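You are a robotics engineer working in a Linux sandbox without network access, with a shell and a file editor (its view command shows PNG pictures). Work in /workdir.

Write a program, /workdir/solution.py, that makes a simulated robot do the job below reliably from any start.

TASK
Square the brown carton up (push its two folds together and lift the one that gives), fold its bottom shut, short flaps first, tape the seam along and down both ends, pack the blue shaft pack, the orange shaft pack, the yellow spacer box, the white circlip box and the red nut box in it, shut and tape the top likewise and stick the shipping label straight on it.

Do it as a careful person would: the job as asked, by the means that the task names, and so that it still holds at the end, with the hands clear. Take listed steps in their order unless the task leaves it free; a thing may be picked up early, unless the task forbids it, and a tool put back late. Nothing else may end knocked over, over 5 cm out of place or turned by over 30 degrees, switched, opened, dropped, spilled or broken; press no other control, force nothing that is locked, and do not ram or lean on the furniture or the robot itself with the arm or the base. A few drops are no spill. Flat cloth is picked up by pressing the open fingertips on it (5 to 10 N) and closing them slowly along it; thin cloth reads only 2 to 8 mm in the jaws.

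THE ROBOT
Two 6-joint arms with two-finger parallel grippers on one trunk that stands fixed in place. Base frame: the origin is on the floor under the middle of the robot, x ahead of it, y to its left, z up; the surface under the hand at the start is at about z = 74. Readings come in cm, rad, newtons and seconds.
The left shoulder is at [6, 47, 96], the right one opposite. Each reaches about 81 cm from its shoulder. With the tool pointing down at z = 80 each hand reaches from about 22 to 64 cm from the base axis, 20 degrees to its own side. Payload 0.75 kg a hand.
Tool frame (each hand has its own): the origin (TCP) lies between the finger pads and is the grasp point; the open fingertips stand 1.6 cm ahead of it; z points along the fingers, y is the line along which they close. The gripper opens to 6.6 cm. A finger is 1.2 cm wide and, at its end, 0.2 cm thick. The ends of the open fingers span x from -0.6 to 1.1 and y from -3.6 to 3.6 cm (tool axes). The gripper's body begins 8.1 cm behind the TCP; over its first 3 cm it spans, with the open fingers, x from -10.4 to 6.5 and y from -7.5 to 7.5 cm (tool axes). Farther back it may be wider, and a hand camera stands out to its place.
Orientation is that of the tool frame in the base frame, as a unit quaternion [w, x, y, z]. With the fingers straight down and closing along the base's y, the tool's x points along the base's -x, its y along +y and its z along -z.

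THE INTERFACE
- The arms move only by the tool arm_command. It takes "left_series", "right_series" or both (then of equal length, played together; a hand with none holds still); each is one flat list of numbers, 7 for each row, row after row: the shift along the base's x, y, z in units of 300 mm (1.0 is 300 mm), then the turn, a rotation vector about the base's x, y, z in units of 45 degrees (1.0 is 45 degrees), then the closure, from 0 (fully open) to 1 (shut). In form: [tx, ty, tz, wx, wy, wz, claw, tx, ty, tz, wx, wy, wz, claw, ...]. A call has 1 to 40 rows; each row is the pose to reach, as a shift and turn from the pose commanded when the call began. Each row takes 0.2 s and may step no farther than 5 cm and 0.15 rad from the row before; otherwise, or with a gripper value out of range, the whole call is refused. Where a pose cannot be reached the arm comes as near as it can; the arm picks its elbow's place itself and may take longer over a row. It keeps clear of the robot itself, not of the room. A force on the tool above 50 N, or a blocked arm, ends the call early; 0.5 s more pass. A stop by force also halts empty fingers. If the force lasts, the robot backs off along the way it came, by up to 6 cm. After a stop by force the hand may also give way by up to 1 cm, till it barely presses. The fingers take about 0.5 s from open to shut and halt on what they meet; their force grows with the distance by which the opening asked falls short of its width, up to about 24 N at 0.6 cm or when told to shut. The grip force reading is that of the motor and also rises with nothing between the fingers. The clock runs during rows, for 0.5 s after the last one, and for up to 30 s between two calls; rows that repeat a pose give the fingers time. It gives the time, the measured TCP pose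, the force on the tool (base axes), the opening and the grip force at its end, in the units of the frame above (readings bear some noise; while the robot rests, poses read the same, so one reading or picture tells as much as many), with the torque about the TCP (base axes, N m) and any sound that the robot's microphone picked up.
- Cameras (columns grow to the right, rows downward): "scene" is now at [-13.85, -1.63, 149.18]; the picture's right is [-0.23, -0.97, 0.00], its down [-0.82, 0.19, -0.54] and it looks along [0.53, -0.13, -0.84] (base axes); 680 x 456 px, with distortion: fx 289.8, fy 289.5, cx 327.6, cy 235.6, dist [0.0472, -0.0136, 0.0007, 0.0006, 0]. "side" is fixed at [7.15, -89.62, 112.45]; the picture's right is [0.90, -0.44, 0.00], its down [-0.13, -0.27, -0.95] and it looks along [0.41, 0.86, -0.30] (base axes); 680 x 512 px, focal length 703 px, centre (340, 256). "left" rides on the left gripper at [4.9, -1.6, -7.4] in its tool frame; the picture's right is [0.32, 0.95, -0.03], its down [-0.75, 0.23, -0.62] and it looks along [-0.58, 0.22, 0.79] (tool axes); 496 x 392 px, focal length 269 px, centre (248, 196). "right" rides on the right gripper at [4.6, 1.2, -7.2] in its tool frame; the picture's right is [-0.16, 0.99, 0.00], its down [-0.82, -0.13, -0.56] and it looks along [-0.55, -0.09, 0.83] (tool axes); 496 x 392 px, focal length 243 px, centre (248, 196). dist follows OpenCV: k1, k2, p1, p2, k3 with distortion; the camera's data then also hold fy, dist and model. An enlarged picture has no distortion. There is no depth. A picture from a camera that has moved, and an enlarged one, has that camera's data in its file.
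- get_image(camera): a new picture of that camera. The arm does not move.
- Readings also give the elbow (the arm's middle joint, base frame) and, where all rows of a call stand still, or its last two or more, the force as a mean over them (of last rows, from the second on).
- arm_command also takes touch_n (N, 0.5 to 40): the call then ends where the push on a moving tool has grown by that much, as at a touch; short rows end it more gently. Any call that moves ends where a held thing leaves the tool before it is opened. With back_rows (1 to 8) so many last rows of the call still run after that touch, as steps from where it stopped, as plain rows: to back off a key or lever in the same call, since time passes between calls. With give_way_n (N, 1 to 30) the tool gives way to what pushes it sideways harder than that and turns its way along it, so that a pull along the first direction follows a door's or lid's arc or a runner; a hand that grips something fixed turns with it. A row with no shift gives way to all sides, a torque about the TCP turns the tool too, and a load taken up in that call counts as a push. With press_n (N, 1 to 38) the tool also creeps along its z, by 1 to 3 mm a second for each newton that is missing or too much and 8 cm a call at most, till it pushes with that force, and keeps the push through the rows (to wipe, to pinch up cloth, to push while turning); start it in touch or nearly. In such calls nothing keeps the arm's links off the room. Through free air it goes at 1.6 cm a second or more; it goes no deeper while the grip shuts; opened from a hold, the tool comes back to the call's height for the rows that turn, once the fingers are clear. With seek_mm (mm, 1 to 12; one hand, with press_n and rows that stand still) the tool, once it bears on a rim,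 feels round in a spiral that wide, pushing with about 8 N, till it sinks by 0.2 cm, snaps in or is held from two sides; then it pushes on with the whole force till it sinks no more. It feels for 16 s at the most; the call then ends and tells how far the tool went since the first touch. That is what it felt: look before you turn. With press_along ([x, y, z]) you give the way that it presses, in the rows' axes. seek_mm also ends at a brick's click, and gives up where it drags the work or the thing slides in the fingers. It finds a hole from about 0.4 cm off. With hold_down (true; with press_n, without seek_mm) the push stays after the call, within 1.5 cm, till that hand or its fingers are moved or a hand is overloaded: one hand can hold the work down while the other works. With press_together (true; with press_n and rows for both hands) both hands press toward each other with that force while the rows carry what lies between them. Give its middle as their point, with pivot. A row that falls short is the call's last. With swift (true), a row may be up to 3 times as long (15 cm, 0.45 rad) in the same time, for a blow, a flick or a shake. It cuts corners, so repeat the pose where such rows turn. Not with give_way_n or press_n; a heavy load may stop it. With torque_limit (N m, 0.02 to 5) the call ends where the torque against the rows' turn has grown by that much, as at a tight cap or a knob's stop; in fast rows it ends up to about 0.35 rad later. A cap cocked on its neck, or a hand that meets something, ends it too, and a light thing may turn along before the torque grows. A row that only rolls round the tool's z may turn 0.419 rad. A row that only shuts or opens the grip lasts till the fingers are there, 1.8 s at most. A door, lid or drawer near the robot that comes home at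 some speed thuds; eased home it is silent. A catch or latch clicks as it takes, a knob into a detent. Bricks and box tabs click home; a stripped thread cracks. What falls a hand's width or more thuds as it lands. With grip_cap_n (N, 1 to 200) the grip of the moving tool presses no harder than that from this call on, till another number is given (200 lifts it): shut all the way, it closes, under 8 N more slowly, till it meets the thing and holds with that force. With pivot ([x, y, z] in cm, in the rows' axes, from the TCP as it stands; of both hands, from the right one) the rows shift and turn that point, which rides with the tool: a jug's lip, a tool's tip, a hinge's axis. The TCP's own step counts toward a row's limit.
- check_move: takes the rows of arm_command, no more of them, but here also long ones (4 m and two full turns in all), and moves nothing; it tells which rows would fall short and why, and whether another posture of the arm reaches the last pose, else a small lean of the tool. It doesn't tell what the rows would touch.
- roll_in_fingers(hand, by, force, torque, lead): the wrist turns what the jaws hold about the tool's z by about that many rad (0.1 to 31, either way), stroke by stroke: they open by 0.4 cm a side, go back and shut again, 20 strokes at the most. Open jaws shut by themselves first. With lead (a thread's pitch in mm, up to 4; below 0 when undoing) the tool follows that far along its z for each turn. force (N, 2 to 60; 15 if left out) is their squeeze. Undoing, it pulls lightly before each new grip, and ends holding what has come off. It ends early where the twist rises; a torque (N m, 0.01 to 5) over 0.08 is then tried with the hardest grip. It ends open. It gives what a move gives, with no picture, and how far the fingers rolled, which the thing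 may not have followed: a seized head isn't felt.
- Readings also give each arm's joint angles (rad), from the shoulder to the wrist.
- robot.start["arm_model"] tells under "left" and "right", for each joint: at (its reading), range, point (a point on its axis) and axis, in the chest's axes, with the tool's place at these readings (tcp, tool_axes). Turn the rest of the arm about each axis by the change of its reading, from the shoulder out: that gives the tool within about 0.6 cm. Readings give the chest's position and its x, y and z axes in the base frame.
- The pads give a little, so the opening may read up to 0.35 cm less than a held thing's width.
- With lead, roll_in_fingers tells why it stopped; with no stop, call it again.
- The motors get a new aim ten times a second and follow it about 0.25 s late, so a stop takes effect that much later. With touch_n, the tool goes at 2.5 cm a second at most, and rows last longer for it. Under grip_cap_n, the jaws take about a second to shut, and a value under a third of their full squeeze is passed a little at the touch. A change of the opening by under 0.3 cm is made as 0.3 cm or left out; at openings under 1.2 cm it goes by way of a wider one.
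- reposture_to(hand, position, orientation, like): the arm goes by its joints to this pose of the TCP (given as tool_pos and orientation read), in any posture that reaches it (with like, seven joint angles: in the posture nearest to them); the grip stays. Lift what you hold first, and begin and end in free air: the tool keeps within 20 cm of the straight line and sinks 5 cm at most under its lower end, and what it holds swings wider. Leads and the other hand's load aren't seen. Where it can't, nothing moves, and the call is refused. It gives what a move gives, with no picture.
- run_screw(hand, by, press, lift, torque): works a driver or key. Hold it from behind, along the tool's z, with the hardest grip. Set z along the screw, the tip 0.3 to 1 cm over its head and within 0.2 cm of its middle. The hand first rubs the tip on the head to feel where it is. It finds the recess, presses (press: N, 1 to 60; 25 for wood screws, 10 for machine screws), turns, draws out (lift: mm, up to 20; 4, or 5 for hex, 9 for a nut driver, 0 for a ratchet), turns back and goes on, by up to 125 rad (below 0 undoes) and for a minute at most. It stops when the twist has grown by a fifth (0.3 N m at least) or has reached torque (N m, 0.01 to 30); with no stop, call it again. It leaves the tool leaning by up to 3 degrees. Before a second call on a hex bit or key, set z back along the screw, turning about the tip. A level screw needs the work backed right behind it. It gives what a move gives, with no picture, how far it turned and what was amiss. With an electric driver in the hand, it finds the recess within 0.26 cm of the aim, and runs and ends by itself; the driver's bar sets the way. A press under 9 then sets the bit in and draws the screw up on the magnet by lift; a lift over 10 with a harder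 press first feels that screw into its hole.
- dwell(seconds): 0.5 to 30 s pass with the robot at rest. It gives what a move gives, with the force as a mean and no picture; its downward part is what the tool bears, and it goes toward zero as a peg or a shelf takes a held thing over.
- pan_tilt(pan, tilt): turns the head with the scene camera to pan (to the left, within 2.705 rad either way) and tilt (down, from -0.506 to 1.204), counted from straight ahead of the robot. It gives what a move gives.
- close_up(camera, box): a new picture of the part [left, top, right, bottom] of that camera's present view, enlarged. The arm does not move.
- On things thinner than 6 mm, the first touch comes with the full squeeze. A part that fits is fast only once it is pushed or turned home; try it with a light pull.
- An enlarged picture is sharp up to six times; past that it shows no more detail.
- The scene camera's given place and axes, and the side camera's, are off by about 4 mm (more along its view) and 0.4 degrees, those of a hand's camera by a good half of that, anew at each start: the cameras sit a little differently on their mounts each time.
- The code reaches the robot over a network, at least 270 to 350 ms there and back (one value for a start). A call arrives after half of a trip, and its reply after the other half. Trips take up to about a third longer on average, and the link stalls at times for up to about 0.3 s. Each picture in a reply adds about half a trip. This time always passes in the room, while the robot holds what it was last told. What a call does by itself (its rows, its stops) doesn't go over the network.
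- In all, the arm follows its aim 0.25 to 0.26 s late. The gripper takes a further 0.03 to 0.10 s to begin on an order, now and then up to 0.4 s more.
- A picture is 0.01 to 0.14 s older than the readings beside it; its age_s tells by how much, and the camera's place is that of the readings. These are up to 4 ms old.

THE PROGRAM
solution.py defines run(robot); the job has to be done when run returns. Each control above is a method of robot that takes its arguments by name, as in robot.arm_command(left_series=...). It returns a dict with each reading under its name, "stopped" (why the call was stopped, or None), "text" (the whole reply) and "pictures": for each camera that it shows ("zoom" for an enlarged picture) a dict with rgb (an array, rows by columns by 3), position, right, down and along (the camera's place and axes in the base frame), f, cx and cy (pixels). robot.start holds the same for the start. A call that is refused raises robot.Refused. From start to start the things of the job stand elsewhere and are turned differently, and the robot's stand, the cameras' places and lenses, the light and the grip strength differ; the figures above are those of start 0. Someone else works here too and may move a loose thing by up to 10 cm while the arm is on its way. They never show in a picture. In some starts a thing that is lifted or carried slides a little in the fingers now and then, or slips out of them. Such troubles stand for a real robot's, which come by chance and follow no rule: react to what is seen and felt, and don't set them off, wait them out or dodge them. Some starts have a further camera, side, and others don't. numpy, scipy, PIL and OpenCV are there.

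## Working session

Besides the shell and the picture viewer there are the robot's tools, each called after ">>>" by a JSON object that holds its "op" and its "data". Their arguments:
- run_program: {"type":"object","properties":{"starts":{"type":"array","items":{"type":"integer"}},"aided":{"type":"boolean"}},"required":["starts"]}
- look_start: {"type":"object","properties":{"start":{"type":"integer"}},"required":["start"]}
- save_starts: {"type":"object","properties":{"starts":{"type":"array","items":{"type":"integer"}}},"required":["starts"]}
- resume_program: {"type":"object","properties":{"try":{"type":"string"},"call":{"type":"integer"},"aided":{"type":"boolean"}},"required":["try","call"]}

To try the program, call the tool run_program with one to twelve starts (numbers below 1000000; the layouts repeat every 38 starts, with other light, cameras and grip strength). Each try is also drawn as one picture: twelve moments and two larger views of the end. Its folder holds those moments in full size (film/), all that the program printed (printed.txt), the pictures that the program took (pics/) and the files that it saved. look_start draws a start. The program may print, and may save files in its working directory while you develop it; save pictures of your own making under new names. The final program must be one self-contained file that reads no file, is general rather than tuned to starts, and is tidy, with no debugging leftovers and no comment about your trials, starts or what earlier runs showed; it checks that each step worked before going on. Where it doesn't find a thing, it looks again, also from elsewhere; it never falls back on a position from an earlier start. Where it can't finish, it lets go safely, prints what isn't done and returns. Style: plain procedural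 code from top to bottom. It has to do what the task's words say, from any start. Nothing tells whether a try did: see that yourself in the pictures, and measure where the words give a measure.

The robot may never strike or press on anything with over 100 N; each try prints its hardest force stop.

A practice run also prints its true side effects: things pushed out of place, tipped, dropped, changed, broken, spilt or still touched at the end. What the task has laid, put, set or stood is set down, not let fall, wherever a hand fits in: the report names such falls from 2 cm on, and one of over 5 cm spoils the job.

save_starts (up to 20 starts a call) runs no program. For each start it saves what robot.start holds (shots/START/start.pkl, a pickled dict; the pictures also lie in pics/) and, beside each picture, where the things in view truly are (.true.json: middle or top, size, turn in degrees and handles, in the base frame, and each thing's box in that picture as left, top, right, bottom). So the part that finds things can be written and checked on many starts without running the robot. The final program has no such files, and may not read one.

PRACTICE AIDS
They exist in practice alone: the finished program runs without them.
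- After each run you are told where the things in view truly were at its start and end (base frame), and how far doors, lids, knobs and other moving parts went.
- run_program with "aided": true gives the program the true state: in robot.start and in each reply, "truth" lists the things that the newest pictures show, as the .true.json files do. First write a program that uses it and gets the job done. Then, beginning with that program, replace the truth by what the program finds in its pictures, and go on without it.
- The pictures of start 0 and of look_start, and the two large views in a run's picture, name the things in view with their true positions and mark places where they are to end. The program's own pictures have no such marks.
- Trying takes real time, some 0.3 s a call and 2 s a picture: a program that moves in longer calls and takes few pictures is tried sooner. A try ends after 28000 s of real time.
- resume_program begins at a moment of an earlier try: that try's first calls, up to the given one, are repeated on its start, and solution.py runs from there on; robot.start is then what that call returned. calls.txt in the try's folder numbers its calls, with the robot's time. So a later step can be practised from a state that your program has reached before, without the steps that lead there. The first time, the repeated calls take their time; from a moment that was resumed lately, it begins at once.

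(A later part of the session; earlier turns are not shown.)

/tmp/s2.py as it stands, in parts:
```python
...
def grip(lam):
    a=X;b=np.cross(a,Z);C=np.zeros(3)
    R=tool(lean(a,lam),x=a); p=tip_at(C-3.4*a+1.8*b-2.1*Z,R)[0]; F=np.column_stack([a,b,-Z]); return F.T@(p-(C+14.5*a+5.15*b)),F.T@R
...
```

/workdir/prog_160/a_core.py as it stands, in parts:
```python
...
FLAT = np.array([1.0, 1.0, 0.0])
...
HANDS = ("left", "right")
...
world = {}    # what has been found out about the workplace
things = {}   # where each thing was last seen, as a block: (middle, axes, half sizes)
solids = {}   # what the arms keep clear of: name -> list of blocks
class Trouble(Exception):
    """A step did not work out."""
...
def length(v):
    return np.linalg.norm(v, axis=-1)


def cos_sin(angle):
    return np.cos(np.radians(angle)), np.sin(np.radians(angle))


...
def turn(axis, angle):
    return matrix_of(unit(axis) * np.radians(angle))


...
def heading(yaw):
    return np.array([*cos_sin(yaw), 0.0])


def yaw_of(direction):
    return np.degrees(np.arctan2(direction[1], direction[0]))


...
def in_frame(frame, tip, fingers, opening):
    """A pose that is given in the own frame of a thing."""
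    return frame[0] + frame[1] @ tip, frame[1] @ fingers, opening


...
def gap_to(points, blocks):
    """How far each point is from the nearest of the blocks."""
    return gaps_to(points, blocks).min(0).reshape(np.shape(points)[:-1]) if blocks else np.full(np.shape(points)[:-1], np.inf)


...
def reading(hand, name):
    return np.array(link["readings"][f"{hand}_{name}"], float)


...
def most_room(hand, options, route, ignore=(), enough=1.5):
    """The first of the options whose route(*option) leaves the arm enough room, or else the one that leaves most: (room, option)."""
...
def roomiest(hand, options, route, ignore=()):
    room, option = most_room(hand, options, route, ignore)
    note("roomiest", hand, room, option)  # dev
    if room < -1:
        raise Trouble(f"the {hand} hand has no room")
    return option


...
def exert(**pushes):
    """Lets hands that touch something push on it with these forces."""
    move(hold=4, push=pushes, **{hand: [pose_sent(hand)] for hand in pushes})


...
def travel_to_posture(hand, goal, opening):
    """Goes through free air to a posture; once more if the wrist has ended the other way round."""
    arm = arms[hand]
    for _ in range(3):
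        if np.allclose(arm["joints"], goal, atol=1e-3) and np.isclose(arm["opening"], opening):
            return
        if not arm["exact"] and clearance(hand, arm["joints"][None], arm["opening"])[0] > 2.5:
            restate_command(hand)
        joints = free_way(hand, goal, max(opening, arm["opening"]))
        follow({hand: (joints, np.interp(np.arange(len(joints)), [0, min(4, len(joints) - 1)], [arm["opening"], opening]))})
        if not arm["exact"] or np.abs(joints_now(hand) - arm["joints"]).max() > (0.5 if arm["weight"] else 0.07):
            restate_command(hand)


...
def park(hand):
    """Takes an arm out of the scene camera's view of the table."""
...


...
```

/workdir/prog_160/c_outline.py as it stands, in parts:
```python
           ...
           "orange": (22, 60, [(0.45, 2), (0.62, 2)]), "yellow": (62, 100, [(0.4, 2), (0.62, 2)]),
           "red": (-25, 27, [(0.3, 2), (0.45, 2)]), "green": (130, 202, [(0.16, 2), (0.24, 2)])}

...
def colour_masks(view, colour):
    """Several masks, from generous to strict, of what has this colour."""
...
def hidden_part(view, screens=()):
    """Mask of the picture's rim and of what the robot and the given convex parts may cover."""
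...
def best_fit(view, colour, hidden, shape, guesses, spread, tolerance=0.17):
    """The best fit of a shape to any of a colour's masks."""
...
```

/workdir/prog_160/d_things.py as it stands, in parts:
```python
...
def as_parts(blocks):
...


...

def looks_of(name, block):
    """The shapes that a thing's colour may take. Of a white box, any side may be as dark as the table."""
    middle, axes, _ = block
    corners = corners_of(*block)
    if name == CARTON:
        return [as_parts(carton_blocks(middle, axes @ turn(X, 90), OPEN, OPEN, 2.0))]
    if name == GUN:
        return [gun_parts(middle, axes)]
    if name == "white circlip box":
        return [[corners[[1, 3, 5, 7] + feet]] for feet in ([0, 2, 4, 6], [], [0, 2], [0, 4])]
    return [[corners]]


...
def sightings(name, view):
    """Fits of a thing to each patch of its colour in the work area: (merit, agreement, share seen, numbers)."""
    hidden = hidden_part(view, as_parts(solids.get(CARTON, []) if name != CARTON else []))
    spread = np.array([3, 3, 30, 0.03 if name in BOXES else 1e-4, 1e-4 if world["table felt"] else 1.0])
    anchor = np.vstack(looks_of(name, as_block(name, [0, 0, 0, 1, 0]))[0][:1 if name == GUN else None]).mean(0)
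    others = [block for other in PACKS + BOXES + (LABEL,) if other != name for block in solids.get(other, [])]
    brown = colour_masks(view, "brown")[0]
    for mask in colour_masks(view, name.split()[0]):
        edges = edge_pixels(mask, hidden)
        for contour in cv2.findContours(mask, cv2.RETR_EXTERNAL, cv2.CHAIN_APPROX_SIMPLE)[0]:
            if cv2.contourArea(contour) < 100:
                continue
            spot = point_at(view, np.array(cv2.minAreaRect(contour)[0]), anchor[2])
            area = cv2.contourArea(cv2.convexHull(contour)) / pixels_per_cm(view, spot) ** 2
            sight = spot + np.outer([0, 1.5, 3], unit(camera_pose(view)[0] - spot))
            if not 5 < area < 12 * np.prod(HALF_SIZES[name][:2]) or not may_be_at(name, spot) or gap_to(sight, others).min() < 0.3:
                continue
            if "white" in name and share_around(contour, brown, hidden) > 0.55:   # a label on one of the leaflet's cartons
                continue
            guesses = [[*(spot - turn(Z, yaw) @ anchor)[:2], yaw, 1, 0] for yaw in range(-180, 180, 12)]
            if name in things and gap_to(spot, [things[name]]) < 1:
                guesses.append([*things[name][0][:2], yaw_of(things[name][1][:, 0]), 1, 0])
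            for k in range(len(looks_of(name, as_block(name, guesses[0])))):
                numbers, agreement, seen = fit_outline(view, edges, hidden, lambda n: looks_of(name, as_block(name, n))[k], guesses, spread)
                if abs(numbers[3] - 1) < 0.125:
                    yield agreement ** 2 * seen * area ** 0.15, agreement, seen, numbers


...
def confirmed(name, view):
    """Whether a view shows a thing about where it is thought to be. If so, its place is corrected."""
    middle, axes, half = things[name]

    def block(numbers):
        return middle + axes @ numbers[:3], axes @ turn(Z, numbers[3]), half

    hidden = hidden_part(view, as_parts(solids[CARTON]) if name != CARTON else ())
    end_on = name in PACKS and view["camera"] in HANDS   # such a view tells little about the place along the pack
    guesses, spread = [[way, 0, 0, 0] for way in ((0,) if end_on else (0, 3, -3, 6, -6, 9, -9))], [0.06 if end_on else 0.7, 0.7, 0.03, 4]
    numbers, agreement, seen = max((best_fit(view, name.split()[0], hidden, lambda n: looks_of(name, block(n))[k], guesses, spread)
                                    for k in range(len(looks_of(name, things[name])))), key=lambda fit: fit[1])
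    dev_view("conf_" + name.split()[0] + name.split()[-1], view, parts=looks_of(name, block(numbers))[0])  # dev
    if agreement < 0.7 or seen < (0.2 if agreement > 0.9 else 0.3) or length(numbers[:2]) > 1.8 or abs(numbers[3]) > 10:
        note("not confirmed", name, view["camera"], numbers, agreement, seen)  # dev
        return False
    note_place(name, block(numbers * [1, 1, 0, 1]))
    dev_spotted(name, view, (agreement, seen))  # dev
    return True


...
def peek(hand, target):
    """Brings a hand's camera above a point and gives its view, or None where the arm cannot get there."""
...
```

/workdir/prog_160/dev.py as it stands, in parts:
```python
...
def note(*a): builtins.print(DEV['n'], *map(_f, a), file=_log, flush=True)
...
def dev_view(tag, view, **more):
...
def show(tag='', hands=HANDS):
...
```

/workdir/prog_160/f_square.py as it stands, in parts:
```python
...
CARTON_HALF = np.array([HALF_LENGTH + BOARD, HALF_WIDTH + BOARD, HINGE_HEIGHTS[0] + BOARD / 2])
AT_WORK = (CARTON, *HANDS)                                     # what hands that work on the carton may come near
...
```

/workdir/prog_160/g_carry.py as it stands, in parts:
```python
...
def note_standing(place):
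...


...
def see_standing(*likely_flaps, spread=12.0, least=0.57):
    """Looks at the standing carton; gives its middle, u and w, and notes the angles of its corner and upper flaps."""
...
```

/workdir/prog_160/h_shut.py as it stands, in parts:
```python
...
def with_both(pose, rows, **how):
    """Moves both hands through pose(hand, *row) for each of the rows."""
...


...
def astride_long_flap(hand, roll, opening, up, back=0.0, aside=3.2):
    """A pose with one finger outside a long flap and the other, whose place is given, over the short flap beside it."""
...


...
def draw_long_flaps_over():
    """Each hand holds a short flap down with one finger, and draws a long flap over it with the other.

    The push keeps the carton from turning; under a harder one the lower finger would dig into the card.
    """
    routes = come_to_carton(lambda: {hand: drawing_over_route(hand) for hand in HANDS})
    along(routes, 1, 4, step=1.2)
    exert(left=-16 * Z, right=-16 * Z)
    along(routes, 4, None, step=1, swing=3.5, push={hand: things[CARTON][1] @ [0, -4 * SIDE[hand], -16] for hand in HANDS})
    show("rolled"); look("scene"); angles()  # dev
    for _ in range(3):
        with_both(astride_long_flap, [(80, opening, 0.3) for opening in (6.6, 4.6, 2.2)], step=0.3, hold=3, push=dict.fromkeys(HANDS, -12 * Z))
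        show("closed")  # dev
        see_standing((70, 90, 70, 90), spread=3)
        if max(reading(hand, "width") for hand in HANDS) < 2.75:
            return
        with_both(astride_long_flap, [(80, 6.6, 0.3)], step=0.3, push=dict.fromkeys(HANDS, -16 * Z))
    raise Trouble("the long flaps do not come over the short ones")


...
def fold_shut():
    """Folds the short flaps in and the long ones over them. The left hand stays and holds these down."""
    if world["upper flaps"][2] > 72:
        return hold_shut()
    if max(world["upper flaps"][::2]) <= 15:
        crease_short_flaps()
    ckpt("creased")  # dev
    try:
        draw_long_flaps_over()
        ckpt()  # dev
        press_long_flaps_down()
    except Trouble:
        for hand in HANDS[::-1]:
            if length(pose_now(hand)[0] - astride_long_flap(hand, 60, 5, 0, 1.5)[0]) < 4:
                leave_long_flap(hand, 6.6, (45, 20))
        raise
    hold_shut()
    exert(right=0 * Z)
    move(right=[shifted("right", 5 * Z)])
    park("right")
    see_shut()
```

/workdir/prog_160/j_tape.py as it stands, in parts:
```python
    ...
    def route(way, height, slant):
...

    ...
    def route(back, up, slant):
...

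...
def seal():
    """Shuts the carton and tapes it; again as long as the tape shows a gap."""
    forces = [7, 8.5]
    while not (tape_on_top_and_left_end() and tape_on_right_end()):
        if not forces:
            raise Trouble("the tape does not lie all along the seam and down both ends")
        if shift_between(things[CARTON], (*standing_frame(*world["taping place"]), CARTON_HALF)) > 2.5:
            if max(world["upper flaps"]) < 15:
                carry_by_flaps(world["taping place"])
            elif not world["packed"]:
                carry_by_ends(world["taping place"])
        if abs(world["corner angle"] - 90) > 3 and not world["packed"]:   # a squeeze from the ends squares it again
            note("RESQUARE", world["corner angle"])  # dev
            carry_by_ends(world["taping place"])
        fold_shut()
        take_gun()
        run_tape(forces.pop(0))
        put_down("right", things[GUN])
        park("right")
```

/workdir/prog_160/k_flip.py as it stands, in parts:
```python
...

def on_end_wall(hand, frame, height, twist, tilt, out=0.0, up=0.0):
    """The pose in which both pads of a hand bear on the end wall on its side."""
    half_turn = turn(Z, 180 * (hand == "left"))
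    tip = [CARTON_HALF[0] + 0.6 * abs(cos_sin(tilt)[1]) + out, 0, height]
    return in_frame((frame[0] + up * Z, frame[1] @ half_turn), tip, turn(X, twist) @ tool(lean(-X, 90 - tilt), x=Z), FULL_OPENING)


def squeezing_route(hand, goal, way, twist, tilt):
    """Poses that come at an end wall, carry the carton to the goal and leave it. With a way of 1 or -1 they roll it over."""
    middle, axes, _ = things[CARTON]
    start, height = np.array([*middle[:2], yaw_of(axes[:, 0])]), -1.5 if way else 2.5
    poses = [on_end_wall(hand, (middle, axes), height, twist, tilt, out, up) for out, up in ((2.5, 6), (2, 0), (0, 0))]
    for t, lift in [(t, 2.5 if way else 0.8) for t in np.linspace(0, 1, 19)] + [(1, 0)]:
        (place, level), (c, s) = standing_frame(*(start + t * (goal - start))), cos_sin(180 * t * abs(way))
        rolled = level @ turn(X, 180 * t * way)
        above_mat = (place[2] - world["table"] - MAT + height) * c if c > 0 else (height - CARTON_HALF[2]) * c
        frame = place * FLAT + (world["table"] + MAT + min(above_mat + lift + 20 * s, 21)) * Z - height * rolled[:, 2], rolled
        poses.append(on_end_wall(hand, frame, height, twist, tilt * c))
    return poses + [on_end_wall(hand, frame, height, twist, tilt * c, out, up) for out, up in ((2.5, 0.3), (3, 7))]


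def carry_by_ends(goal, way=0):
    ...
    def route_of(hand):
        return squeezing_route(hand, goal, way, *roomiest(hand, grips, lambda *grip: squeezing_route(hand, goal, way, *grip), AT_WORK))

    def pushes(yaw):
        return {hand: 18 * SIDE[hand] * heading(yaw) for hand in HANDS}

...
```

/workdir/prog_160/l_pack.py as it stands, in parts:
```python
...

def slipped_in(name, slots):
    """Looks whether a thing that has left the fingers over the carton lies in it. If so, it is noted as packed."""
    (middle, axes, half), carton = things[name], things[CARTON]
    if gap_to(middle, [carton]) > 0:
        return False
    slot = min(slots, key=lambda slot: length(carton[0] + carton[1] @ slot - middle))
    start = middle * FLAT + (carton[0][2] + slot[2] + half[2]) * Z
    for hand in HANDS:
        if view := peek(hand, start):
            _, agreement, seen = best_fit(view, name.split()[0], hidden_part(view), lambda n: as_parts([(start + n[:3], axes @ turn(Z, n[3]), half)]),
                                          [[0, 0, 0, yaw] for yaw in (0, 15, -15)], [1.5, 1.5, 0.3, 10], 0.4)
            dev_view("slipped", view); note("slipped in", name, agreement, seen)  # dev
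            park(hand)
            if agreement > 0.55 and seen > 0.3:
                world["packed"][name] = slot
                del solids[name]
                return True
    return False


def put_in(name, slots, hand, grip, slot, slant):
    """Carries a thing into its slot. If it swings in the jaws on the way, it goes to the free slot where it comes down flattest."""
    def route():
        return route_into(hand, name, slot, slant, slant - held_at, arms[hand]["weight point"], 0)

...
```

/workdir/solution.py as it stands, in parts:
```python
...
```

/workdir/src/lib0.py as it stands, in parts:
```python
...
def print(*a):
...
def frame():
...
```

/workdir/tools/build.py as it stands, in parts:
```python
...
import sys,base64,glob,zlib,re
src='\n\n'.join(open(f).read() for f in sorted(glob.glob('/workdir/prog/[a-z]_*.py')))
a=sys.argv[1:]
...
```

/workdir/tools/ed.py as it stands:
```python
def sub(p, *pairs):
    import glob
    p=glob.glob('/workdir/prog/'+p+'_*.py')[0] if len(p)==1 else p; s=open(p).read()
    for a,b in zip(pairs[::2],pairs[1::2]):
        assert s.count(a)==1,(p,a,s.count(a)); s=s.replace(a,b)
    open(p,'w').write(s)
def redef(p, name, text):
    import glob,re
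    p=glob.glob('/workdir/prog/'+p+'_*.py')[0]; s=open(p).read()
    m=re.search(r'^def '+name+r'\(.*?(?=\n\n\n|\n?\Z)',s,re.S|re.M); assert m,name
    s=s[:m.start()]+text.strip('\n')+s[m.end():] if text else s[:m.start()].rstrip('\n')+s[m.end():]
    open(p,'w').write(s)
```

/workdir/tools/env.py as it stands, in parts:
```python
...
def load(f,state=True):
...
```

View /workdir/v/a.png

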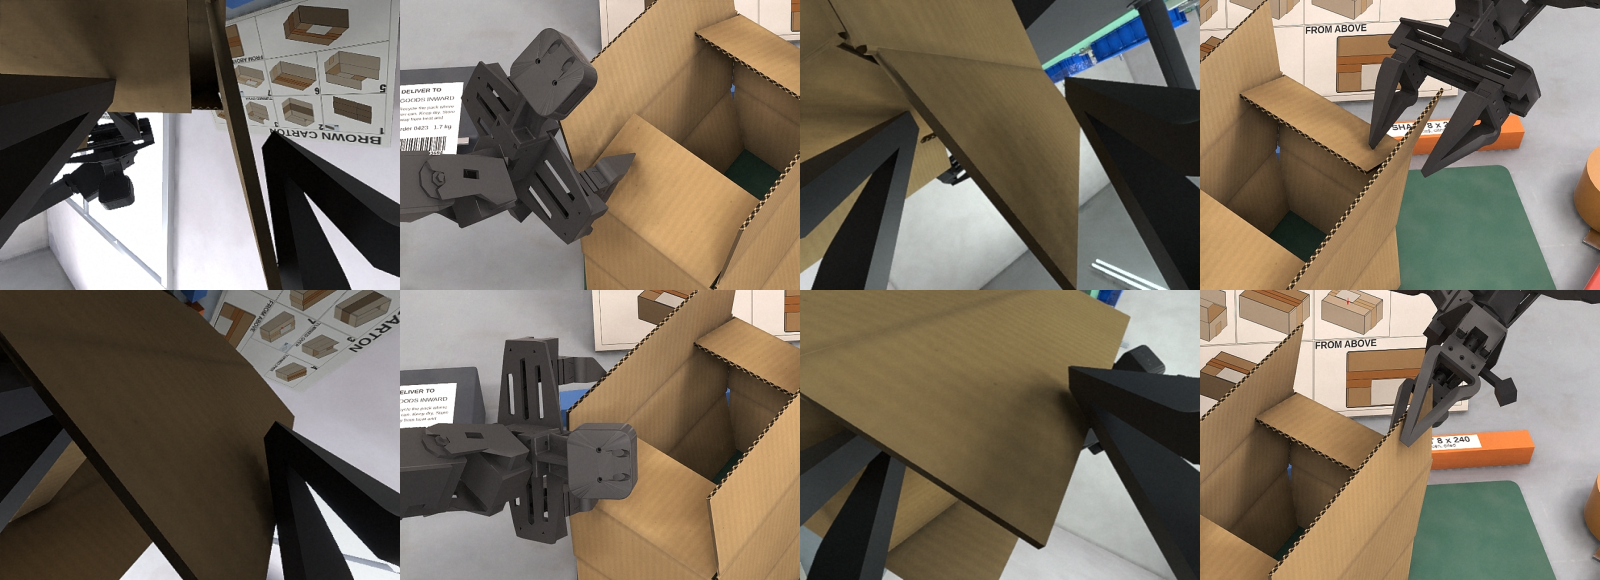

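```bash
cd /workdir && cat > /tmp/e.py <<'E'
exec(open('/workdir/tools/ed.py').read())
sub('c','''"red": (-25, 27, [(0.3, 2), (0.45, 2)]), "green": (130, 202, [(0.16, 2), (0.24, 2)])}''',
 '''"red": (-25, 27, [(0.3, 2), (0.45, 2)]), "glossy red": (-25, 27, [(0.17, 2), (0.3, 2), (0.45, 2)]),
           "green": (130, 202, [(0.16, 2), (0.24, 2)])}''')
sub('d','''def looks_of(name, block):''','''def colour_of(name):
    return "glossy red" if name == GUN else name.split()[0]


def looks_of(name, block):''','colour_masks(view, name.split()[0])','colour_masks(view, colour_of(name))','best_fit(view, name.split()[0],','best_fit(view, colour_of(name),')
sub('i','best_fit(view, name.split()[0],','best_fit(view, colour_of(name),')
redef('l','slipped_in','''def slipped_in(name, slots):
    """Looks whether a thing that has left the fingers over the carton lies in it, on its bottom or side. If so, it is noted as packed."""
    def nearest_slot(point):
        return min(slots, key=lambda slot: length(carton[0] + carton[1] @ slot - point))

    def shape(numbers):
        return as_parts([(start + numbers[:3], turn(Z, numbers[3]) @ axes @ turn(X, numbers[4]), half)])

    (middle, axes, half), carton = things[name], things[CARTON]
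    if gap_to(middle, [carton]) > 0:
        return False
    start = middle * FLAT + (carton[0][2] + slots[0][2] + half[2]) * Z
    guesses = list(itertools.product((0, 2, -2), (0, 2, -2, 4, -4), [0], (0, 15, -15), (0, 45, 90, 135)))
    for hand in HANDS:
        if view := peek(hand, start):
            numbers, agreement, seen = best_fit(view, colour_of(name), hidden_part(view), shape, guesses, [1.5, 1.5, 0.6, 10, 15], 0.4)
            dev_view("slipped", view); note("slipped in", name, numbers, agreement, seen)  # dev
            park(hand)
            if agreement > 0.55 and seen > 0.3:
                world["packed"][name] = nearest_slot(start + numbers[:3])
                del solids[name]
                return True
    return False
''')
import re,glob
for f in glob.glob('/workdir/prog/[a-z]_*.py'):
    s=open(f).read(); t=s.replace('carry_by_ends','carry_by_walls')
    if t!=s: open(f,'w').write(t)
sub('k','''def on_end_wall(hand, frame, height, twist, tilt, out=0.0, up=0.0):
    """The pose in which both pads of a hand bear on the end wall on its side."""
    half_turn = turn(Z, 180 * (hand == "left"))
    tip = [CARTON_HALF[0] + 0.6 * abs(cos_sin(tilt)[1]) + out, 0, height]
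    return in_frame((frame[0] + up * Z, frame[1] @ half_turn),''','''END_WALLS, LONG_WALLS = 0, 1


def on_wall(hand, walls, frame, height, twist, tilt, out=0.0, up=0.0):
    """The pose in which both pads of a hand bear on the end wall or the long wall on its side."""
    facing = turn(Z, 180 * (hand == "left") - 90 * walls)
    tip = [CARTON_HALF[walls] + 0.6 * abs(cos_sin(tilt)[1]) + out, 0, height]
    return in_frame((frame[0] + up * Z, frame[1] @ facing),''',
'def squeezing_route(hand, goal, way, twist, tilt):','def squeezing_route(hand, goal, way, walls, twist, tilt):','come at an end wall,','come at a wall,',
'on_end_wall(hand, (middle, axes),','on_wall(hand, walls, (middle, axes),','poses.append(on_end_wall(hand, frame,','poses.append(on_wall(hand, walls, frame,',
'[on_end_wall(hand, frame,','[on_wall(hand, walls, frame,','def carry_by_walls(goal, way=0):','def carry_by_walls(goal, way=0, walls=END_WALLS):',
'''        return squeezing_route(hand, goal, way, *roomiest(hand, grips, lambda *grip: squeezing_route(hand, goal, way, *grip), AT_WORK))''',
'''        route = functools.partial(squeezing_route, hand, goal, way, walls)
        return route(*roomiest(hand, grips, route, AT_WORK))''','heading(yaw) for','heading(yaw - 90 * walls) for')
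sub('j','''            elif not world["packed"]:
                carry_by_walls(world["taping place"])''','''            elif not world["packed"]:
                if yaw_of(things[CARTON][1][:, 0]) > -40:   # turned so, its ends are out of reach
                    carry_by_walls(world["taping place"] + [0, 0, 8], walls=LONG_WALLS)
                carry_by_walls(world["taping place"])''')
E
python3 /tmp/e.py; grep -n "def fit_carton" -A32 prog/f_square.py; grep -n "def most_room" -A24 prog/a_core.py; grep -n "def held_up_by" -A5 prog/a_core.py; grep -n "CKPT" runs/154_start170/log.txt | head -8; grep -n "def tape_on_top_and_left_end" -A14 prog/j_tape.py
cat > /tmp/f.py <<'E'
import re,glob,json,numpy as np
for f in sorted(glob.glob('/workdir/runs/154_*/log.txt')):
    J=[json.loads(l) for l in open(f.replace('log.txt','joints.txt'))]
    print([[j[4][2] for j in J if j[0]==int(n)-1] for n in re.findall(r'(\d+) rolled l',open(f).read())],end=' ')
E
python3 /tmp/f.py
```

```text
10:def fit_carton(blocks, guesses, spread, least=0.57):
11-    """Fits blocks(numbers) to a new picture of the carton, and searches for it if need be. The numbers begin with x, y and yaw."""
12-    def shape(numbers):
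13-        return as_parts(blocks(numbers))
14-
15-    def fitted(border, groups):
16-        view = look_closely(np.vstack([part for group in groups for part in shape(group[0])]), border)
17-        fit = max((best_fit(view, "brown", hidden_part(view), shape, group, spread, 0.35) for group in groups), key=lambda fit: fit[1] * fit[2])
18-        dev_view("carton", view, parts=shape(fit[0]), guesses=guesses); note("carton fit", *fit); angles()  # dev
19-        return fit[0], fit[1] * (fit[2] > 0.3)
20-
21-    numbers, agreement = fitted(5, [[guess] for guess in guesses])
22-    if agreement < 0.7:
23-        steps = (0, 3.5, -3.5, 7, -7, 10.5, -10.5)
24-        shifts = np.pad(list(itertools.product(steps, steps, (0, 15, -15))), ((0, 0), (0, len(spread) - 3)))
25-        numbers, agreement = fitted(5, [[fitted(15, [guess + shifts for guess in guesses])[0]], [numbers]])
26-    if agreement < least:
27-        raise Trouble("the carton is not as expected")
28-    solids[CARTON] = blocks(numbers)
29-    return numbers
30-
31-
32-def lying_frame(x, y, yaw, corner_angle, tilt=0.0):
33-    """Middle and axes of the carton while it lies on a long wall with its left fold at x, y."""
34-    axes = turn(Z, yaw) @ turn(Y, -tilt) @ turn(X, 90)
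35-    return [x, y, world["table"] + MAT + BOARD] + axes @ (HALF_LENGTH * X + HALF_WIDTH * heading(corner_angle)), axes
36-
37-
38-def see_lying(fold, u, likely_angles, tilts=(0,)):
39-    """Gives the lying carton's left fold, its u and the angle at that fold."""
40-    x, y, yaw, angle, _ = fit_carton(lambda n: carton_blocks(*lying_frame(*n), OPEN, OPEN, n[3]),
41-                                     [np.array([*fold[:2], yaw_of(u), angle, tilt]) for tilt in tilts for angle in likely_angles],
42-                                     [2, 2, 8, 15, 0.3 + max(tilts)])
471:def most_room(hand, options, route, ignore=(), enough=1.5):
472-    """The first of the options whose route(*option) leaves the arm enough room, or else the one that leaves most: (room, option)."""
473-    rooms = []
474-    for option in options:
475-        rooms.append((room_along(hand, route(*option), ignore), option))
476-        if rooms[-1][0] >= enough:
477-            break
478-    return max(rooms, key=lambda pair: pair[0])
479-
480-
481-def roomiest(hand, options, route, ignore=()):
482-    room, option = most_room(hand, options, route, ignore)
483-    note("roomiest", hand, room, option)  # dev
484-    if room < -1:
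485-        raise Trouble(f"the {hand} hand has no room")
486-    return option
487-
488-
489-def eased_path(hand, points, axes, start, slack):
490-    """Rows of joints through the waypoints. Where the arm does not quite reach, the tool leans or rolls by a few degrees."""
491-    across = unit(np.cross(points - shoulder(hand), Z))
492-    eased = np.array([matrix_of(np.radians(angle) * axis) @ axes
493-                      for angle in sorted(np.arange(-8, 8.1, 0.5), key=abs) for axis in (across, axes[..., 2])])
494-    margins = np.array([joint_margin(postures_for(hand, points, each)) for each in eased])
495-    for leeway, postures in itertools.product((slack, 2.5 * slack), ([0, 1], [0], [1])):
264:def held_up_by(hand):
265-    """How far a hand has stayed above the pose that it was sent to."""
266-    return pose_now(hand)[0][2] - pose_sent(hand)[0][2]
267-
268-
269-def as_command(hand, joints):
15:133 CKPT making room t 238.70 cpu 37.64
20:137 CKPT squaring the carton up t 238.70 cpu 39.79
40:168 CKPT standing it on its top t 334.00 cpu 50.38
52:179 CKPT laying the tape gun ready t 372.50 cpu 52.02
59:191 CKPT bringing the carton to the taping place t 403.10 cpu 52.69
71:202 CKPT shutting and taping its bottom t 424.70 cpu 53.64
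79:209 CKPT creased t 453.10 cpu 57.70
89:217 CKPT  t 475.20 cpu 58.66
164:def tape_on_top_and_left_end():
165-    """Looks at the flaps, which no hand is on. Without tape they are not shut: half open, they can have the same outline."""
166-    see_standing(world["upper flaps"], SHUT, (46, 90, 46, 90), HALF_OPEN, (0, 55, 0, 55), (0, 38, 0, 38), (33, 85, 0, 85), (0, 85, 33, 85),
167-                 (-25, 0, 0, 0), (-25, 85, 40, 85))
168-    if max(world["upper flaps"][::2]) < 12:
169-        return False
170-    spots = [(-CARTON_HALF[0], height) for height in TAB_HEIGHTS] + [(way, CARTON_HALF[2]) for way in range(-12, 13, 3)]
171-    taped = tape_shows(look_closely(corners_of(*things[CARTON]), 3), spots)
172-    if taped[2:].sum() > 3:
173-        see_standing(SHUT, spread=2)
174-    elif world["upper flaps"][2] > 72:
175-        see_standing(HALF_OPEN, spread=2)
176-    return taped.all()
177-
178-
[[19.4, 22.8], [22.9, 24.6]] [[19.3, 21.0], [21.8, 24.2]] [[18.8, 23.6], [22.7, 29.5]] [[17.3, 21.6], [18.7, 26.8]] [[21.0, 21.0], [20.3, 22.0]] [[20.8, 19.8], [21.2, 23.0]] [[18.9, 23.3], [19.9, 28.1]] [[21.0, 20.8], [19.7, 22.0]] [[20.5, 20.2], [19.7, 25.0]] [[20.4, 22.4], [21.1, 26.7]] [[22.7, 21.9], [19.3, 22.9]] [[19.9, 20.0], [21.0, 23.0]] 
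```

```bash
cd /workdir && cat > /tmp/e.py <<'E'
exec(open('/workdir/tools/ed.py').read())
sub('f','(0, 15, -15))), ((0, 0)','(0, 15, -15, 30, -30))), ((0, 0)')
sub('h','''    for _ in range(3):
        with_both(astride_long_flap, [(80, opening, 0.3) for opening in (6.6, 4.6, 2.2)], step=0.3, hold=3, push=dict.fromkeys(HANDS, -12 * Z))
        show("closed")  # dev
        see_standing((70, 90, 70, 90), spread=3)
        if max(reading(hand, "width") for hand in HANDS) < 2.75:
            return
        with_both(astride_long_flap, [(80, 6.6, 0.3)], step=0.3, push=dict.fromkeys(HANDS, -16 * Z))
    raise Trouble("the long flaps do not come over the short ones")
''','''    with_both(astride_long_flap, [(80, opening, 0.3) for opening in (6.6, 4.6, 2.2)], step=0.3, hold=3, push=dict.fromkeys(HANDS, -12 * Z))
    show("closed")  # dev
    see_standing((70, 90, 70, 90), spread=3)
    if max(reading(hand, "width") for hand in HANDS) > 3.6:
        raise Trouble("the long flaps do not come over the short ones")
''','astride_long_flap(hand, 60, 5, 0, 1.5)[0]) < 4:','astride_long_flap(hand, 60, 5, 0, 1.5)[0]) < 5.5:',
'''    exert(left=-16 * Z, right=-16 * Z)
''','''    show("forks down")  # dev
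    exert(left=-16 * Z, right=-16 * Z)
    show("forks pressed")  # dev
''')
E
python3 /tmp/e.py; cat > exp/part.py <<'E'
class Enough(Exception): pass
def job(robot):
    def stop(*a): raise Enough()
    globals()['draw_long_flaps_over'] = stop
    c = [t for t in robot.start['truth'] if t['name'] == 'blue shaft pack']
    if c and abs(c[0]['centre'][0] - 70.2) < 0.2: globals()['make_room'] = stop
    whole(robot)
E
Q=1 python3 tools/build.py exp/part.py; cat tools/env.py | head -30; cat > /tmp/r.py <<'E'
import os; os.chdir('/tmp')
exec(open('/workdir/solution.py').read())
s=pickle.load(open('/workdir/runs/154_start170/state_209.pkl','rb'))
for k,v in s.items(): globals()[k].update(v)
world['upper flaps']=HALF_OPEN
for h in HANDS: arms[h]['joints']=np.array([-0.25, -0.5, 1.75, 0.0, 1.3, 0.0])
grips = sorted(itertools.product(range(-180, 180, 10), (17, -17)), key=lambda grip: -grip[1] * cos_sin(grip[0])[0])
def ok(place,goal,walls):
    note_standing(np.array(place,float))
    return [(round(float(r[0]),1),r[1]) for h in HANDS for r in [most_room(h,grips,functools.partial(squeezing_route,h,np.array(goal,float),0,walls),AT_WORK)]]
for tx,ty in ((35.5,-17),(41,-16)):
    for yaw in (-36,-40,-44): print('ends',tx,yaw,ok((tx,ty,yaw),(tx,ty,-52.5),0))
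    for place in ((38,-12,-17),(42,-20,-30),(38,-5,10)):
        for g in (-38,-42,-45): print('long',tx,place,g,ok(place,(tx,ty,g),1))
E
timeout 280 python3 /tmp/r.py
```

```text
# exec this: program namespace for offline work
import os,sys,glob
os.makedirs('/tmp/dry',exist_ok=True); os.chdir('/tmp/dry')
for _p in sorted(glob.glob('/workdir/prog/[a-z]_*.py'))+['/workdir/prog/dev.py']: exec(compile(open(_p).read(),_p,'exec'))
os.chdir('/workdir'); STATE=''
def note(*a): print(*map(_f,a))
def dev_view(*a,**k): pass
def load(f,state=True):
    d=pickle.load(open(f,'rb'))
    if 'view' in d: d['view']['rgb']=cv2.imdecode(d['view']['rgb'],1)
    if state:
        for k in ('arms','world','solids','things','DEV','link'): globals()[k].clear(); globals()[k].update(d.get(k,{}))
        world.setdefault('weights',dict(LIKELY_WEIGHTS))
        if len(solids.get(LABEL,()))>=2: note_place(LABEL,things[LABEL])
    return d
def mont(ims,cols,scale=1,out='/workdir/v/a.png'):
    ims=[cv2.resize(i,None,fx=scale,fy=scale,interpolation=cv2.INTER_AREA if scale<1 else cv2.INTER_LINEAR) for i in ims]; h=max(i.shape[0] for i in ims); w=max(i.shape[1] for i in ims)
    M=np.zeros((h*((len(ims)-1)//cols+1),w*cols,3),np.uint8)
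    for k,i in enumerate(ims): M[k//cols*h:k//cols*h+i.shape[0],k%cols*w:k%cols*w+i.shape[1]]=i if i.ndim==3 else i[...,None]
    cv2.imwrite(out,M[...,::-1])
def draw(view,parts,col=(0,255,0),im=None):
    im=view['rgb'].copy() if im is None else im
    cv2.drawContours(im,cv2.findContours(silhouette(view,parts),cv2.RETR_LIST,cv2.CHAIN_APPROX_NONE)[0],-1,col,1); return im
ends 35.5 -36 [(2.9, (-180, -17)), (1.0, (70, 17))]
ends 35.5 -40 [(2.9, (-180, -17)), (1.6, (50, 17))]
ends 35.5 -44 [(2.9, (-180, -17)), (1.7, (-150, -17))]
long 35.5 (38, -12, -17) -38 [(1.4, (110, -17)), (0.3, (90, -17))]
long 35.5 (38, -12, -17) -42 [(0.2, (110, -17)), (-1.0, (100, -17))]
long 35.5 (38, -12, -17) -45 [(-99.0, (-180, -17)), (-1.6, (-100, -17))]
long 35.5 (42, -20, -30) -38 [(-99.0, (-180, -17)), (0.3, (90, -17))]
long 35.5 (42, -20, -30) -42 [(-99.0, (-180, -17)), (-1.0, (100, -17))]
long 35.5 (42, -20, -30) -45 [(-99.0, (-180, -17)), (-1.6, (-100, -17))]
long 35.5 (38, -5, 10) -38 [(1.4, (110, -17)), (0.3, (90, -17))]
long 35.5 (38, -5, 10) -42 [(0.2, (110, -17)), (-1.0, (100, -17))]
long 35.5 (38, -5, 10) -45 [(-99.0, (-180, -17)), (-1.6, (-100, -17))]
ends 41 -36 [(2.5, (-180, -17)), (-99.0, (-180, -17))]
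ends 41 -40 [(3.2, (-180, -17)), (-99.0, (-180, -17))]
ends 41 -44 [(3.7, (-180, -17)), (1.0, (60, 17))]
long 41 (38, -12, -17) -38 [(-99.0, (-180, -17)), (2.0, (-180, -17))]
long 41 (38, -12, -17) -42 [(-99.0, (-180, -17)), (1.7, (170, -17))]
long 41 (38, -12, -17) -45 [(-99.0, (-180, -17)), (1.6, (140, -17))]
long 41 (42, -20, -30) -38 [(-99.0, (-180, -17)), (2.0, (-180, -17))]
long 41 (42, -20, -30) -42 [(-99.0, (-180, -17)), (1.7, (170, -17))]
long 41 (42, -20, -30) -45 [(-99.0, (-180, -17)), (1.6, (140, -17))]
long 41 (38, -5, 10) -38 [(-99.0, (-180, -17)), (1.8, (0, 17))]
long 41 (38, -5, 10) -42 [(-99.0, (-180, -17)), (1.7, (170, -17))]
long 41 (38, -5, 10) -45 [(-99.0, (-180, -17)), (1.6, (140, -17))]
```

>>> {"op": "run_program", "data": {"starts": [519724,231396,803871,768005], "aided": true}}

```text
start 519724: the program ran to its end; ended at 544 s after 242 calls; force stops 0; side effects: none; picture: runs/168_start519724/film.png
truly, at the start (base frame, cm): brown carton middle [45.5, -17.2, 74.3], turned -94.0 degrees; blue shaft pack middle [63.4, -13.1, 75.3], turned -90.0 degrees; brown carton inside top [41.1, -16.9, 82.5], turned -94.0 degrees; orange shaft pack middle [63.2, -40.7, 75.3], turned -93.0 degrees; yellow spacer box middle [49.8, 1.6, 75.8], turned 168.0 degrees; white circlip box middle [47.2, 13.4, 75.7], turned 176.0 degrees; red nut box middle [34.3, 17.7, 75.7], turned 33.0 degrees; shipping label middle [57.4, 15.1, 81.5], turned -94.0 degrees; brown carton back wall middle [44.4, -33.1, 75.3], turned to 178.0 degrees (shut 90.0, open 0.0); brown carton back bottom flap middle [35.3, -32.5, 75.3], turned to 0.0 degrees (shut 90.0, open 0.0); brown carton right bottom flap middle [35.3, -38.0, 74.6], turned to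 -0.0 degrees (shut 90.0, open 0.0); brown carton back top flap middle [53.5, -33.8, 75.3], turned to 0.0 degrees (shut 90.0, open 0.0); brown carton front bottom flap middle [36.4, -16.6, 74.3], turned to 0.0 degrees (shut 90.0, open 0.0); brown carton left wall middle [45.9, -11.7, 75.0], turned to 2.0 degrees (shut 90.0, open 0.0); brown carton left bottom flap middle [37.2, -11.1, 75.0], turned to 0.0 degrees (shut 90.0, open 0.0); brown carton front top flap middle [54.6, -17.8, 74.3], turned to 0.0 degrees (shut 90.0, open 0.0)
truly, at the end (base frame, cm): brown carton middle [33.4, -21.4, 87.3], turned -52.0 degrees; blue shaft pack middle [63.4, -13.1, 75.3], turned -90.0 degrees; brown carton inside top [39.8, -16.3, 91.8], turned -52.0 degrees; orange shaft pack middle [63.2, -40.7, 75.3], turned -93.0 degrees; yellow spacer box middle [49.0, 25.3, 75.7], turned -91.0 degrees; white circlip box middle [39.9, 26.1, 75.7], turned -120.0 degrees; red nut box middle [34.3, 17.7, 75.7], turned 33.0 degrees; shipping label middle [57.4, 15.1, 81.5], turned -94.0 degrees; brown carton left bottom flap middle [33.3, -8.4, 94.4], turned to 52.7 degrees (shut 90.0, open 0.0); brown carton right bottom flap middle [46.4, -24.5, 94.3], turned to 55.8 degrees (shut 90.0, open 0.0); brown carton left wall middle [31.4, -5.8, 87.3], turned to 88.1 degrees (shut 90.0, open 0.0); brown carton right wall middle [48.4, -27.2, 87.3], turned to 88.1 degrees (shut 90.0, open 0.0); brown carton back bottom flap middle [46.5, -11.6, 96.4], turned to -0.5 degrees (shut 90.0, open 0.0); brown carton front bottom flap middle [33.4, -21.4, 96.4], turned to 0.5 degrees (shut 90.0, open 0.0); brown carton left top flap middle [31.4, -5.8, 78.6], turned to -0.4 degrees (shut 90.0, open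 0.0); brown carton right top flap middle [48.4, -27.2, 78.6], turned to 0.5 degrees (shut 90.0, open 0.0)
truly, parts that move: brown carton back wall turns from 90 (shut) to 0 (open) degrees: 178 at the start, 45 to 178 on the way, 91.9 at the end; brown carton back bottom flap turns from 90 (shut) to 0 (open) degrees: 0 at the start, -0.5 to 1.3 on the way, -0.5 at the end; brown carton right bottom flap turns from 90 (shut) to 0 (open) degrees: -0 at the start, -9.6 to 108.4 on the way, 55.8 at the end; brown carton back top flap turns from 90 (shut) to 0 (open) degrees: 0 at the start, 0 to 0.3 on the way, 0.3 at the end; brown carton front bottom flap turns from 90 (shut) to 0 (open) degrees: 0 at the start, 0 to 0.5 on the way, 0.5 at the end; brown carton left wall turns from 90 (shut) to 0 (open) degrees: 2 at the start, 2 to 98.7 on the way, 88.1 at the end; brown carton left bottom flap turns from 90 (shut) to 0 (open) degrees: 0 at the start, -14 to 102.7 on the way, 52.7 at the end; brown carton front top flap turns from 90 (shut) to 0 (open) degrees: 0 at the start, 0 to 0.6 on the way, 0.6 at the end

start 231396: the program ran to its end; ended at 430 s after 200 calls; force stops 0; side effects: none; picture: runs/168_start231396/film.png
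truly, at the start (base frame, cm): brown carton middle [45.3, -5.0, 73.4], turned -94.0 degrees; blue shaft pack middle [61.6, 8.1, 74.4], turned -77.0 degrees; brown carton inside top [40.8, -4.7, 81.6], turned -94.0 degrees; orange shaft pack middle [65.4, -22.2, 74.4], turned -82.0 degrees; yellow spacer box middle [42.4, 28.3, 75.0], turned -28.0 degrees; white circlip box middle [39.8, 38.7, 75.0], turned -16.0 degrees; red nut box middle [29.1, 29.7, 75.0], turned 133.0 degrees; shipping label middle [63.5, 29.4, 80.5], turned -68.0 degrees; brown carton front bottom flap middle [36.2, -4.4, 73.4], turned to 0.0 degrees (shut 90.0, open 0.0); brown carton back bottom flap middle [35.1, -20.3, 74.3], turned to 0.0 degrees (shut 90.0, open 0.0); brown carton left bottom flap middle [36.9, 1.1, 74.1], turned to 0.0 degrees (shut 90.0, open 0.0); brown carton back wall middle [44.2, -20.9, 74.3], turned to 178.0 degrees (shut 90.0, open 0.0); brown carton left wall middle [45.6, 0.5, 74.1], turned to 2.0 degrees (shut 90.0, open 0.0); brown carton right bottom flap middle [35.2, -25.9, 73.7], turned to -0.0 degrees (shut 90.0, open 0.0); brown carton front top flap middle [54.4, -5.5, 73.4], turned to 0.0 degrees (shut 90.0, open 0.0); brown carton back top flap middle [53.4, -21.5, 74.3], turned to 0.0 degrees (shut 90.0, open 0.0)
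truly, at the end (base frame, cm): brown carton middle [30.9, -21.2, 86.4], turned -51.0 degrees; blue shaft pack middle [61.6, 8.1, 74.4], turned -77.0 degrees; brown carton inside top [37.2, -16.1, 90.8], turned -51.0 degrees; orange shaft pack middle [65.4, -22.2, 74.4], turned -82.0 degrees; yellow spacer box middle [42.4, 28.3, 75.0], turned -28.0 degrees; white circlip box middle [39.8, 38.7, 75.0], turned -16.0 degrees; red nut box middle [29.1, 29.7, 75.0], turned 133.0 degrees; shipping label middle [63.5, 29.4, 80.5], turned -68.0 degrees; brown carton left bottom flap middle [30.8, -8.1, 93.5], turned to 52.8 degrees (shut 90.0, open 0.0); brown carton right bottom flap middle [43.8, -24.2, 93.3], turned to 55.9 degrees (shut 90.0, open 0.0); brown carton right wall middle [45.9, -26.9, 86.4], turned to 88.9 degrees (shut 90.0, open 0.0); brown carton left wall middle [28.8, -5.5, 86.4], turned to 88.9 degrees (shut 90.0, open 0.0); brown carton front bottom flap middle [30.9, -21.2, 95.5], turned to 0.2 degrees (shut 90.0, open 0.0); brown carton back bottom flap middle [43.8, -11.2, 95.5], turned to -0.1 degrees (shut 90.0, open 0.0); brown carton right top flap middle [45.9, -26.9, 77.6], turned to -0.0 degrees (shut 90.0, open 0.0); brown carton left top flap middle [28.8, -5.5, 77.6], turned to 0.0 degrees (shut 90.0, open 0.0)
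truly, parts that move: brown carton front bottom flap turns from 90 (shut) to 0 (open) degrees: 0 at the start, 0 to 0.2 on the way, 0.2 at the end; brown carton back bottom flap turns from 90 (shut) to 0 (open) degrees: 0 at the start, -0.1 to 0 on the way, -0.1 at the end; brown carton left bottom flap turns from 90 (shut) to 0 (open) degrees: 0 at the start, -14.2 to 103.1 on the way, 52.8 at the end; brown carton back wall turns from 90 (shut) to 0 (open) degrees: 178 at the start, 45 to 178 on the way, 90.8 at the end; brown carton left wall turns from 90 (shut) to 0 (open) degrees: 2 at the start, 2 to 98.5 on the way, 88.9 at the end; brown carton right bottom flap turns from 90 (shut) to 0 (open) degrees: -0 at the start, -10 to 108.9 on the way, 55.9 at the end; brown carton front top flap turns from 90 (shut) to 0 (open) degrees: 0 at the start, 0 to 0.1 on the way, 0 at the end; brown carton back top flap turns from 90 (shut) to 0 (open) degrees: 0 at the start, 0 to 0 on the way, 0 at the end

start 803871: the program ran to its end; ended at 619 s after 267 calls; force stops 0; side effects: none; picture: runs/168_start803871/film.png
truly, at the start (base frame, cm): brown carton middle [44.0, -22.2, 75.2], turned -111.0 degrees; blue shaft pack middle [67.8, -17.3, 76.2], turned -114.0 degrees; brown carton inside top [39.8, -20.6, 83.3], turned -111.0 degrees; orange shaft pack middle [58.6, -42.1, 76.2], turned -92.0 degrees; yellow spacer box middle [34.0, 0.0, 76.8], turned -98.0 degrees; white circlip box middle [43.8, 18.2, 76.6], turned -158.0 degrees; red nut box middle [44.5, 9.2, 76.6], turned -81.0 degrees; shipping label middle [59.4, 11.2, 82.3], turned -79.0 degrees; brown carton back wall middle [38.4, -37.1, 76.1], turned to 178.0 degrees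 (shut 90.0, open 0.0); brown carton back top flap middle [46.9, -40.4, 76.1], turned to 0.0 degrees (shut 90.0, open 0.0); brown carton right top flap middle [44.6, -45.4, 75.4], turned to -0.0 degrees (shut 90.0, open 0.0); brown carton right wall middle [36.4, -42.3, 75.4], turned to 2.0 degrees (shut 90.0, open 0.0); brown carton back bottom flap middle [29.8, -33.9, 76.1], turned to 0.0 degrees (shut 90.0, open 0.0); brown carton right bottom flap middle [28.3, -39.2, 75.4], turned to -0.0 degrees (shut 90.0, open 0.0); brown carton left bottom flap middle [37.8, -13.9, 75.8], turned to 0.0 degrees (shut 90.0, open 0.0); brown carton front top flap middle [52.6, -25.4, 75.2], turned to 0.0 degrees (shut 90.0, open 0.0)
truly, at the end (base frame, cm): brown carton middle [32.5, -22.2, 88.1], turned -52.0 degrees; blue shaft pack middle [67.8, -17.3, 76.2], turned -114.0 degrees; brown carton inside top [38.9, -17.1, 92.6], turned -52.0 degrees; orange shaft pack middle [58.6, -42.1, 76.2], turned -92.0 degrees; yellow spacer box middle [52.2, 23.0, 76.6], turned 120.0 degrees; white circlip box middle [43.8, 18.2, 76.6], turned -158.0 degrees; red nut box middle [34.3, 25.1, 76.6], turned 90.0 degrees; shipping label middle [59.4, 11.2, 82.3], turned -79.0 degrees; brown carton left bottom flap middle [32.6, -9.0, 95.2], turned to 53.7 degrees (shut 90.0, open 0.0); brown carton right bottom flap middle [45.3, -25.3, 95.1], turned to 56.1 degrees (shut 90.0, open 0.0); brown carton left wall middle [30.6, -6.4, 88.1], turned to 89.4 degrees (shut 90.0, open 0.0); brown carton right wall middle [47.4, -28.0, 88.1], turned to 89.4 degrees (shut 90.0, open 0.0); brown carton front bottom flap middle [32.5, -22.2, 97.3], turned to 0.1 degrees (shut 90.0, open 0.0); brown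 carton back bottom flap middle [45.4, -12.3, 97.3], turned to 1.0 degrees (shut 90.0, open 0.0); brown carton left top flap middle [30.6, -6.4, 79.4], turned to 0.0 degrees (shut 90.0, open 0.0); brown carton right top flap middle [47.4, -28.0, 79.4], turned to -0.1 degrees (shut 90.0, open 0.0)
truly, parts that move: brown carton back wall turns from 90 (shut) to 0 (open) degrees: 178 at the start, 45 to 178 on the way, 90.6 at the end; brown carton back top flap turns from 90 (shut) to 0 (open) degrees: 0 at the start, 0 to 0.5 on the way, 0.5 at the end; brown carton right top flap turns from 90 (shut) to 0 (open) degrees: -0 at the start, -0.1 to -0 on the way, -0.1 at the end; brown carton right wall turns from 90 (shut) to 0 (open) degrees: 2 at the start, 2 to 135 on the way, 89.4 at the end; brown carton back bottom flap turns from 90 (shut) to 0 (open) degrees: 0 at the start, 0 to 1.6 on the way, 1 at the end; brown carton right bottom flap turns from 90 (shut) to 0 (open) degrees: -0 at the start, -10.7 to 109.2 on the way, 56.1 at the end; brown carton left bottom flap turns from 90 (shut) to 0 (open) degrees: 0 at the start, -14.6 to 105 on the way, 53.7 at the end; brown carton front top flap turns from 90 (shut) to 0 (open) degrees: 0 at the start, 0 to 0.8 on the way, 0.8 at the end

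start 768005: the program ran to its end; ended at 300 s after 139 calls; force stops 0; side effects: none; picture: runs/168_start768005/film.png
truly, at the start (base frame, cm): brown carton middle [41.4, -7.2, 75.1], turned -65.0 degrees; blue shaft pack middle [70.2, -19.3, 76.2], turned 103.0 degrees; brown carton inside top [37.4, -9.1, 83.3], turned -65.0 degrees; orange shaft pack middle [64.6, 9.0, 76.2], turned 129.0 degrees; yellow spacer box middle [33.1, 22.7, 76.8], turned -73.0 degrees; white circlip box middle [47.1, 17.5, 76.8], turned -128.0 degrees; red nut box middle [45.2, 27.7, 76.8], turned -94.0 degrees; shipping label middle [58.1, 30.2, 82.3], turned -57.0 degrees; brown carton left bottom flap middle [31.2, -5.9, 75.8], turned to 0.0 degrees (shut 90.0, open 0.0); brown carton left wall middle [39.1, -2.2, 75.8], turned to 2.0 degrees (shut 90.0, open 0.0); brown carton front bottom flap middle [33.1, -11.0, 75.1], turned to 0.0 degrees (shut 90.0, open 0.0); brown carton left top flap middle [47.0, 1.5, 75.8], turned to 0.0 degrees (shut 90.0, open 0.0); brown carton front top flap middle [49.7, -3.4, 75.1], turned to 0.0 degrees (shut 90.0, open 0.0); brown carton back bottom flap middle [39.9, -25.5, 76.1], turned to 0.0 degrees (shut 90.0, open 0.0); brown carton back wall middle [48.2, -21.7, 76.1], turned to 178.0 degrees (shut 90.0, open 0.0); label feeder middle [60.3, 31.6, 78.5], turned -57.0 degrees
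truly, at the end (base frame, cm): brown carton middle [41.4, -7.2, 75.1], turned -65.0 degrees; blue shaft pack middle [70.2, -19.3, 76.2], turned 103.0 degrees; brown carton inside top [37.4, -9.1, 83.3], turned -65.0 degrees; orange shaft pack middle [64.6, 9.0, 76.2], turned 129.0 degrees; yellow spacer box middle [33.1, 22.7, 76.8], turned -73.0 degrees; white circlip box middle [47.1, 17.5, 76.8], turned -128.0 degrees; red nut box middle [45.2, 27.7, 76.8], turned -94.0 degrees; shipping label middle [58.1, 30.2, 82.3], turned -57.0 degrees
truly, parts that move: brown carton left bottom flap turns from 90 (shut) to 0 (open) degrees: 0 at the start, 0 to 0 on the way, 0 at the end; brown carton left wall turns from 90 (shut) to 0 (open) degrees: 2 at the start, 2 to 2 on the way, 2 at the end; brown carton front bottom flap turns from 90 (shut) to 0 (open) degrees: 0 at the start, 0 to 0 on the way, 0 at the end; brown carton left top flap turns from 90 (shut) to 0 (open) degrees: 0 at the start, 0 to 0 on the way, 0 at the end; brown carton front top flap turns from 90 (shut) to 0 (open) degrees: 0 at the start, 0 to 0 on the way, 0 at the end; brown carton back bottom flap turns from 90 (shut) to 0 (open) degrees: 0 at the start, 0 to 0 on the way, 0 at the end; brown carton back wall turns from 90 (shut) to 0 (open) degrees: 178 at the start, 178 to 178 on the way, 178 at the end; brown carton back top flap turns from 90 (shut) to 0 (open) degrees: 0 at the start, 0 to 0 on the way, 0 at the end
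```

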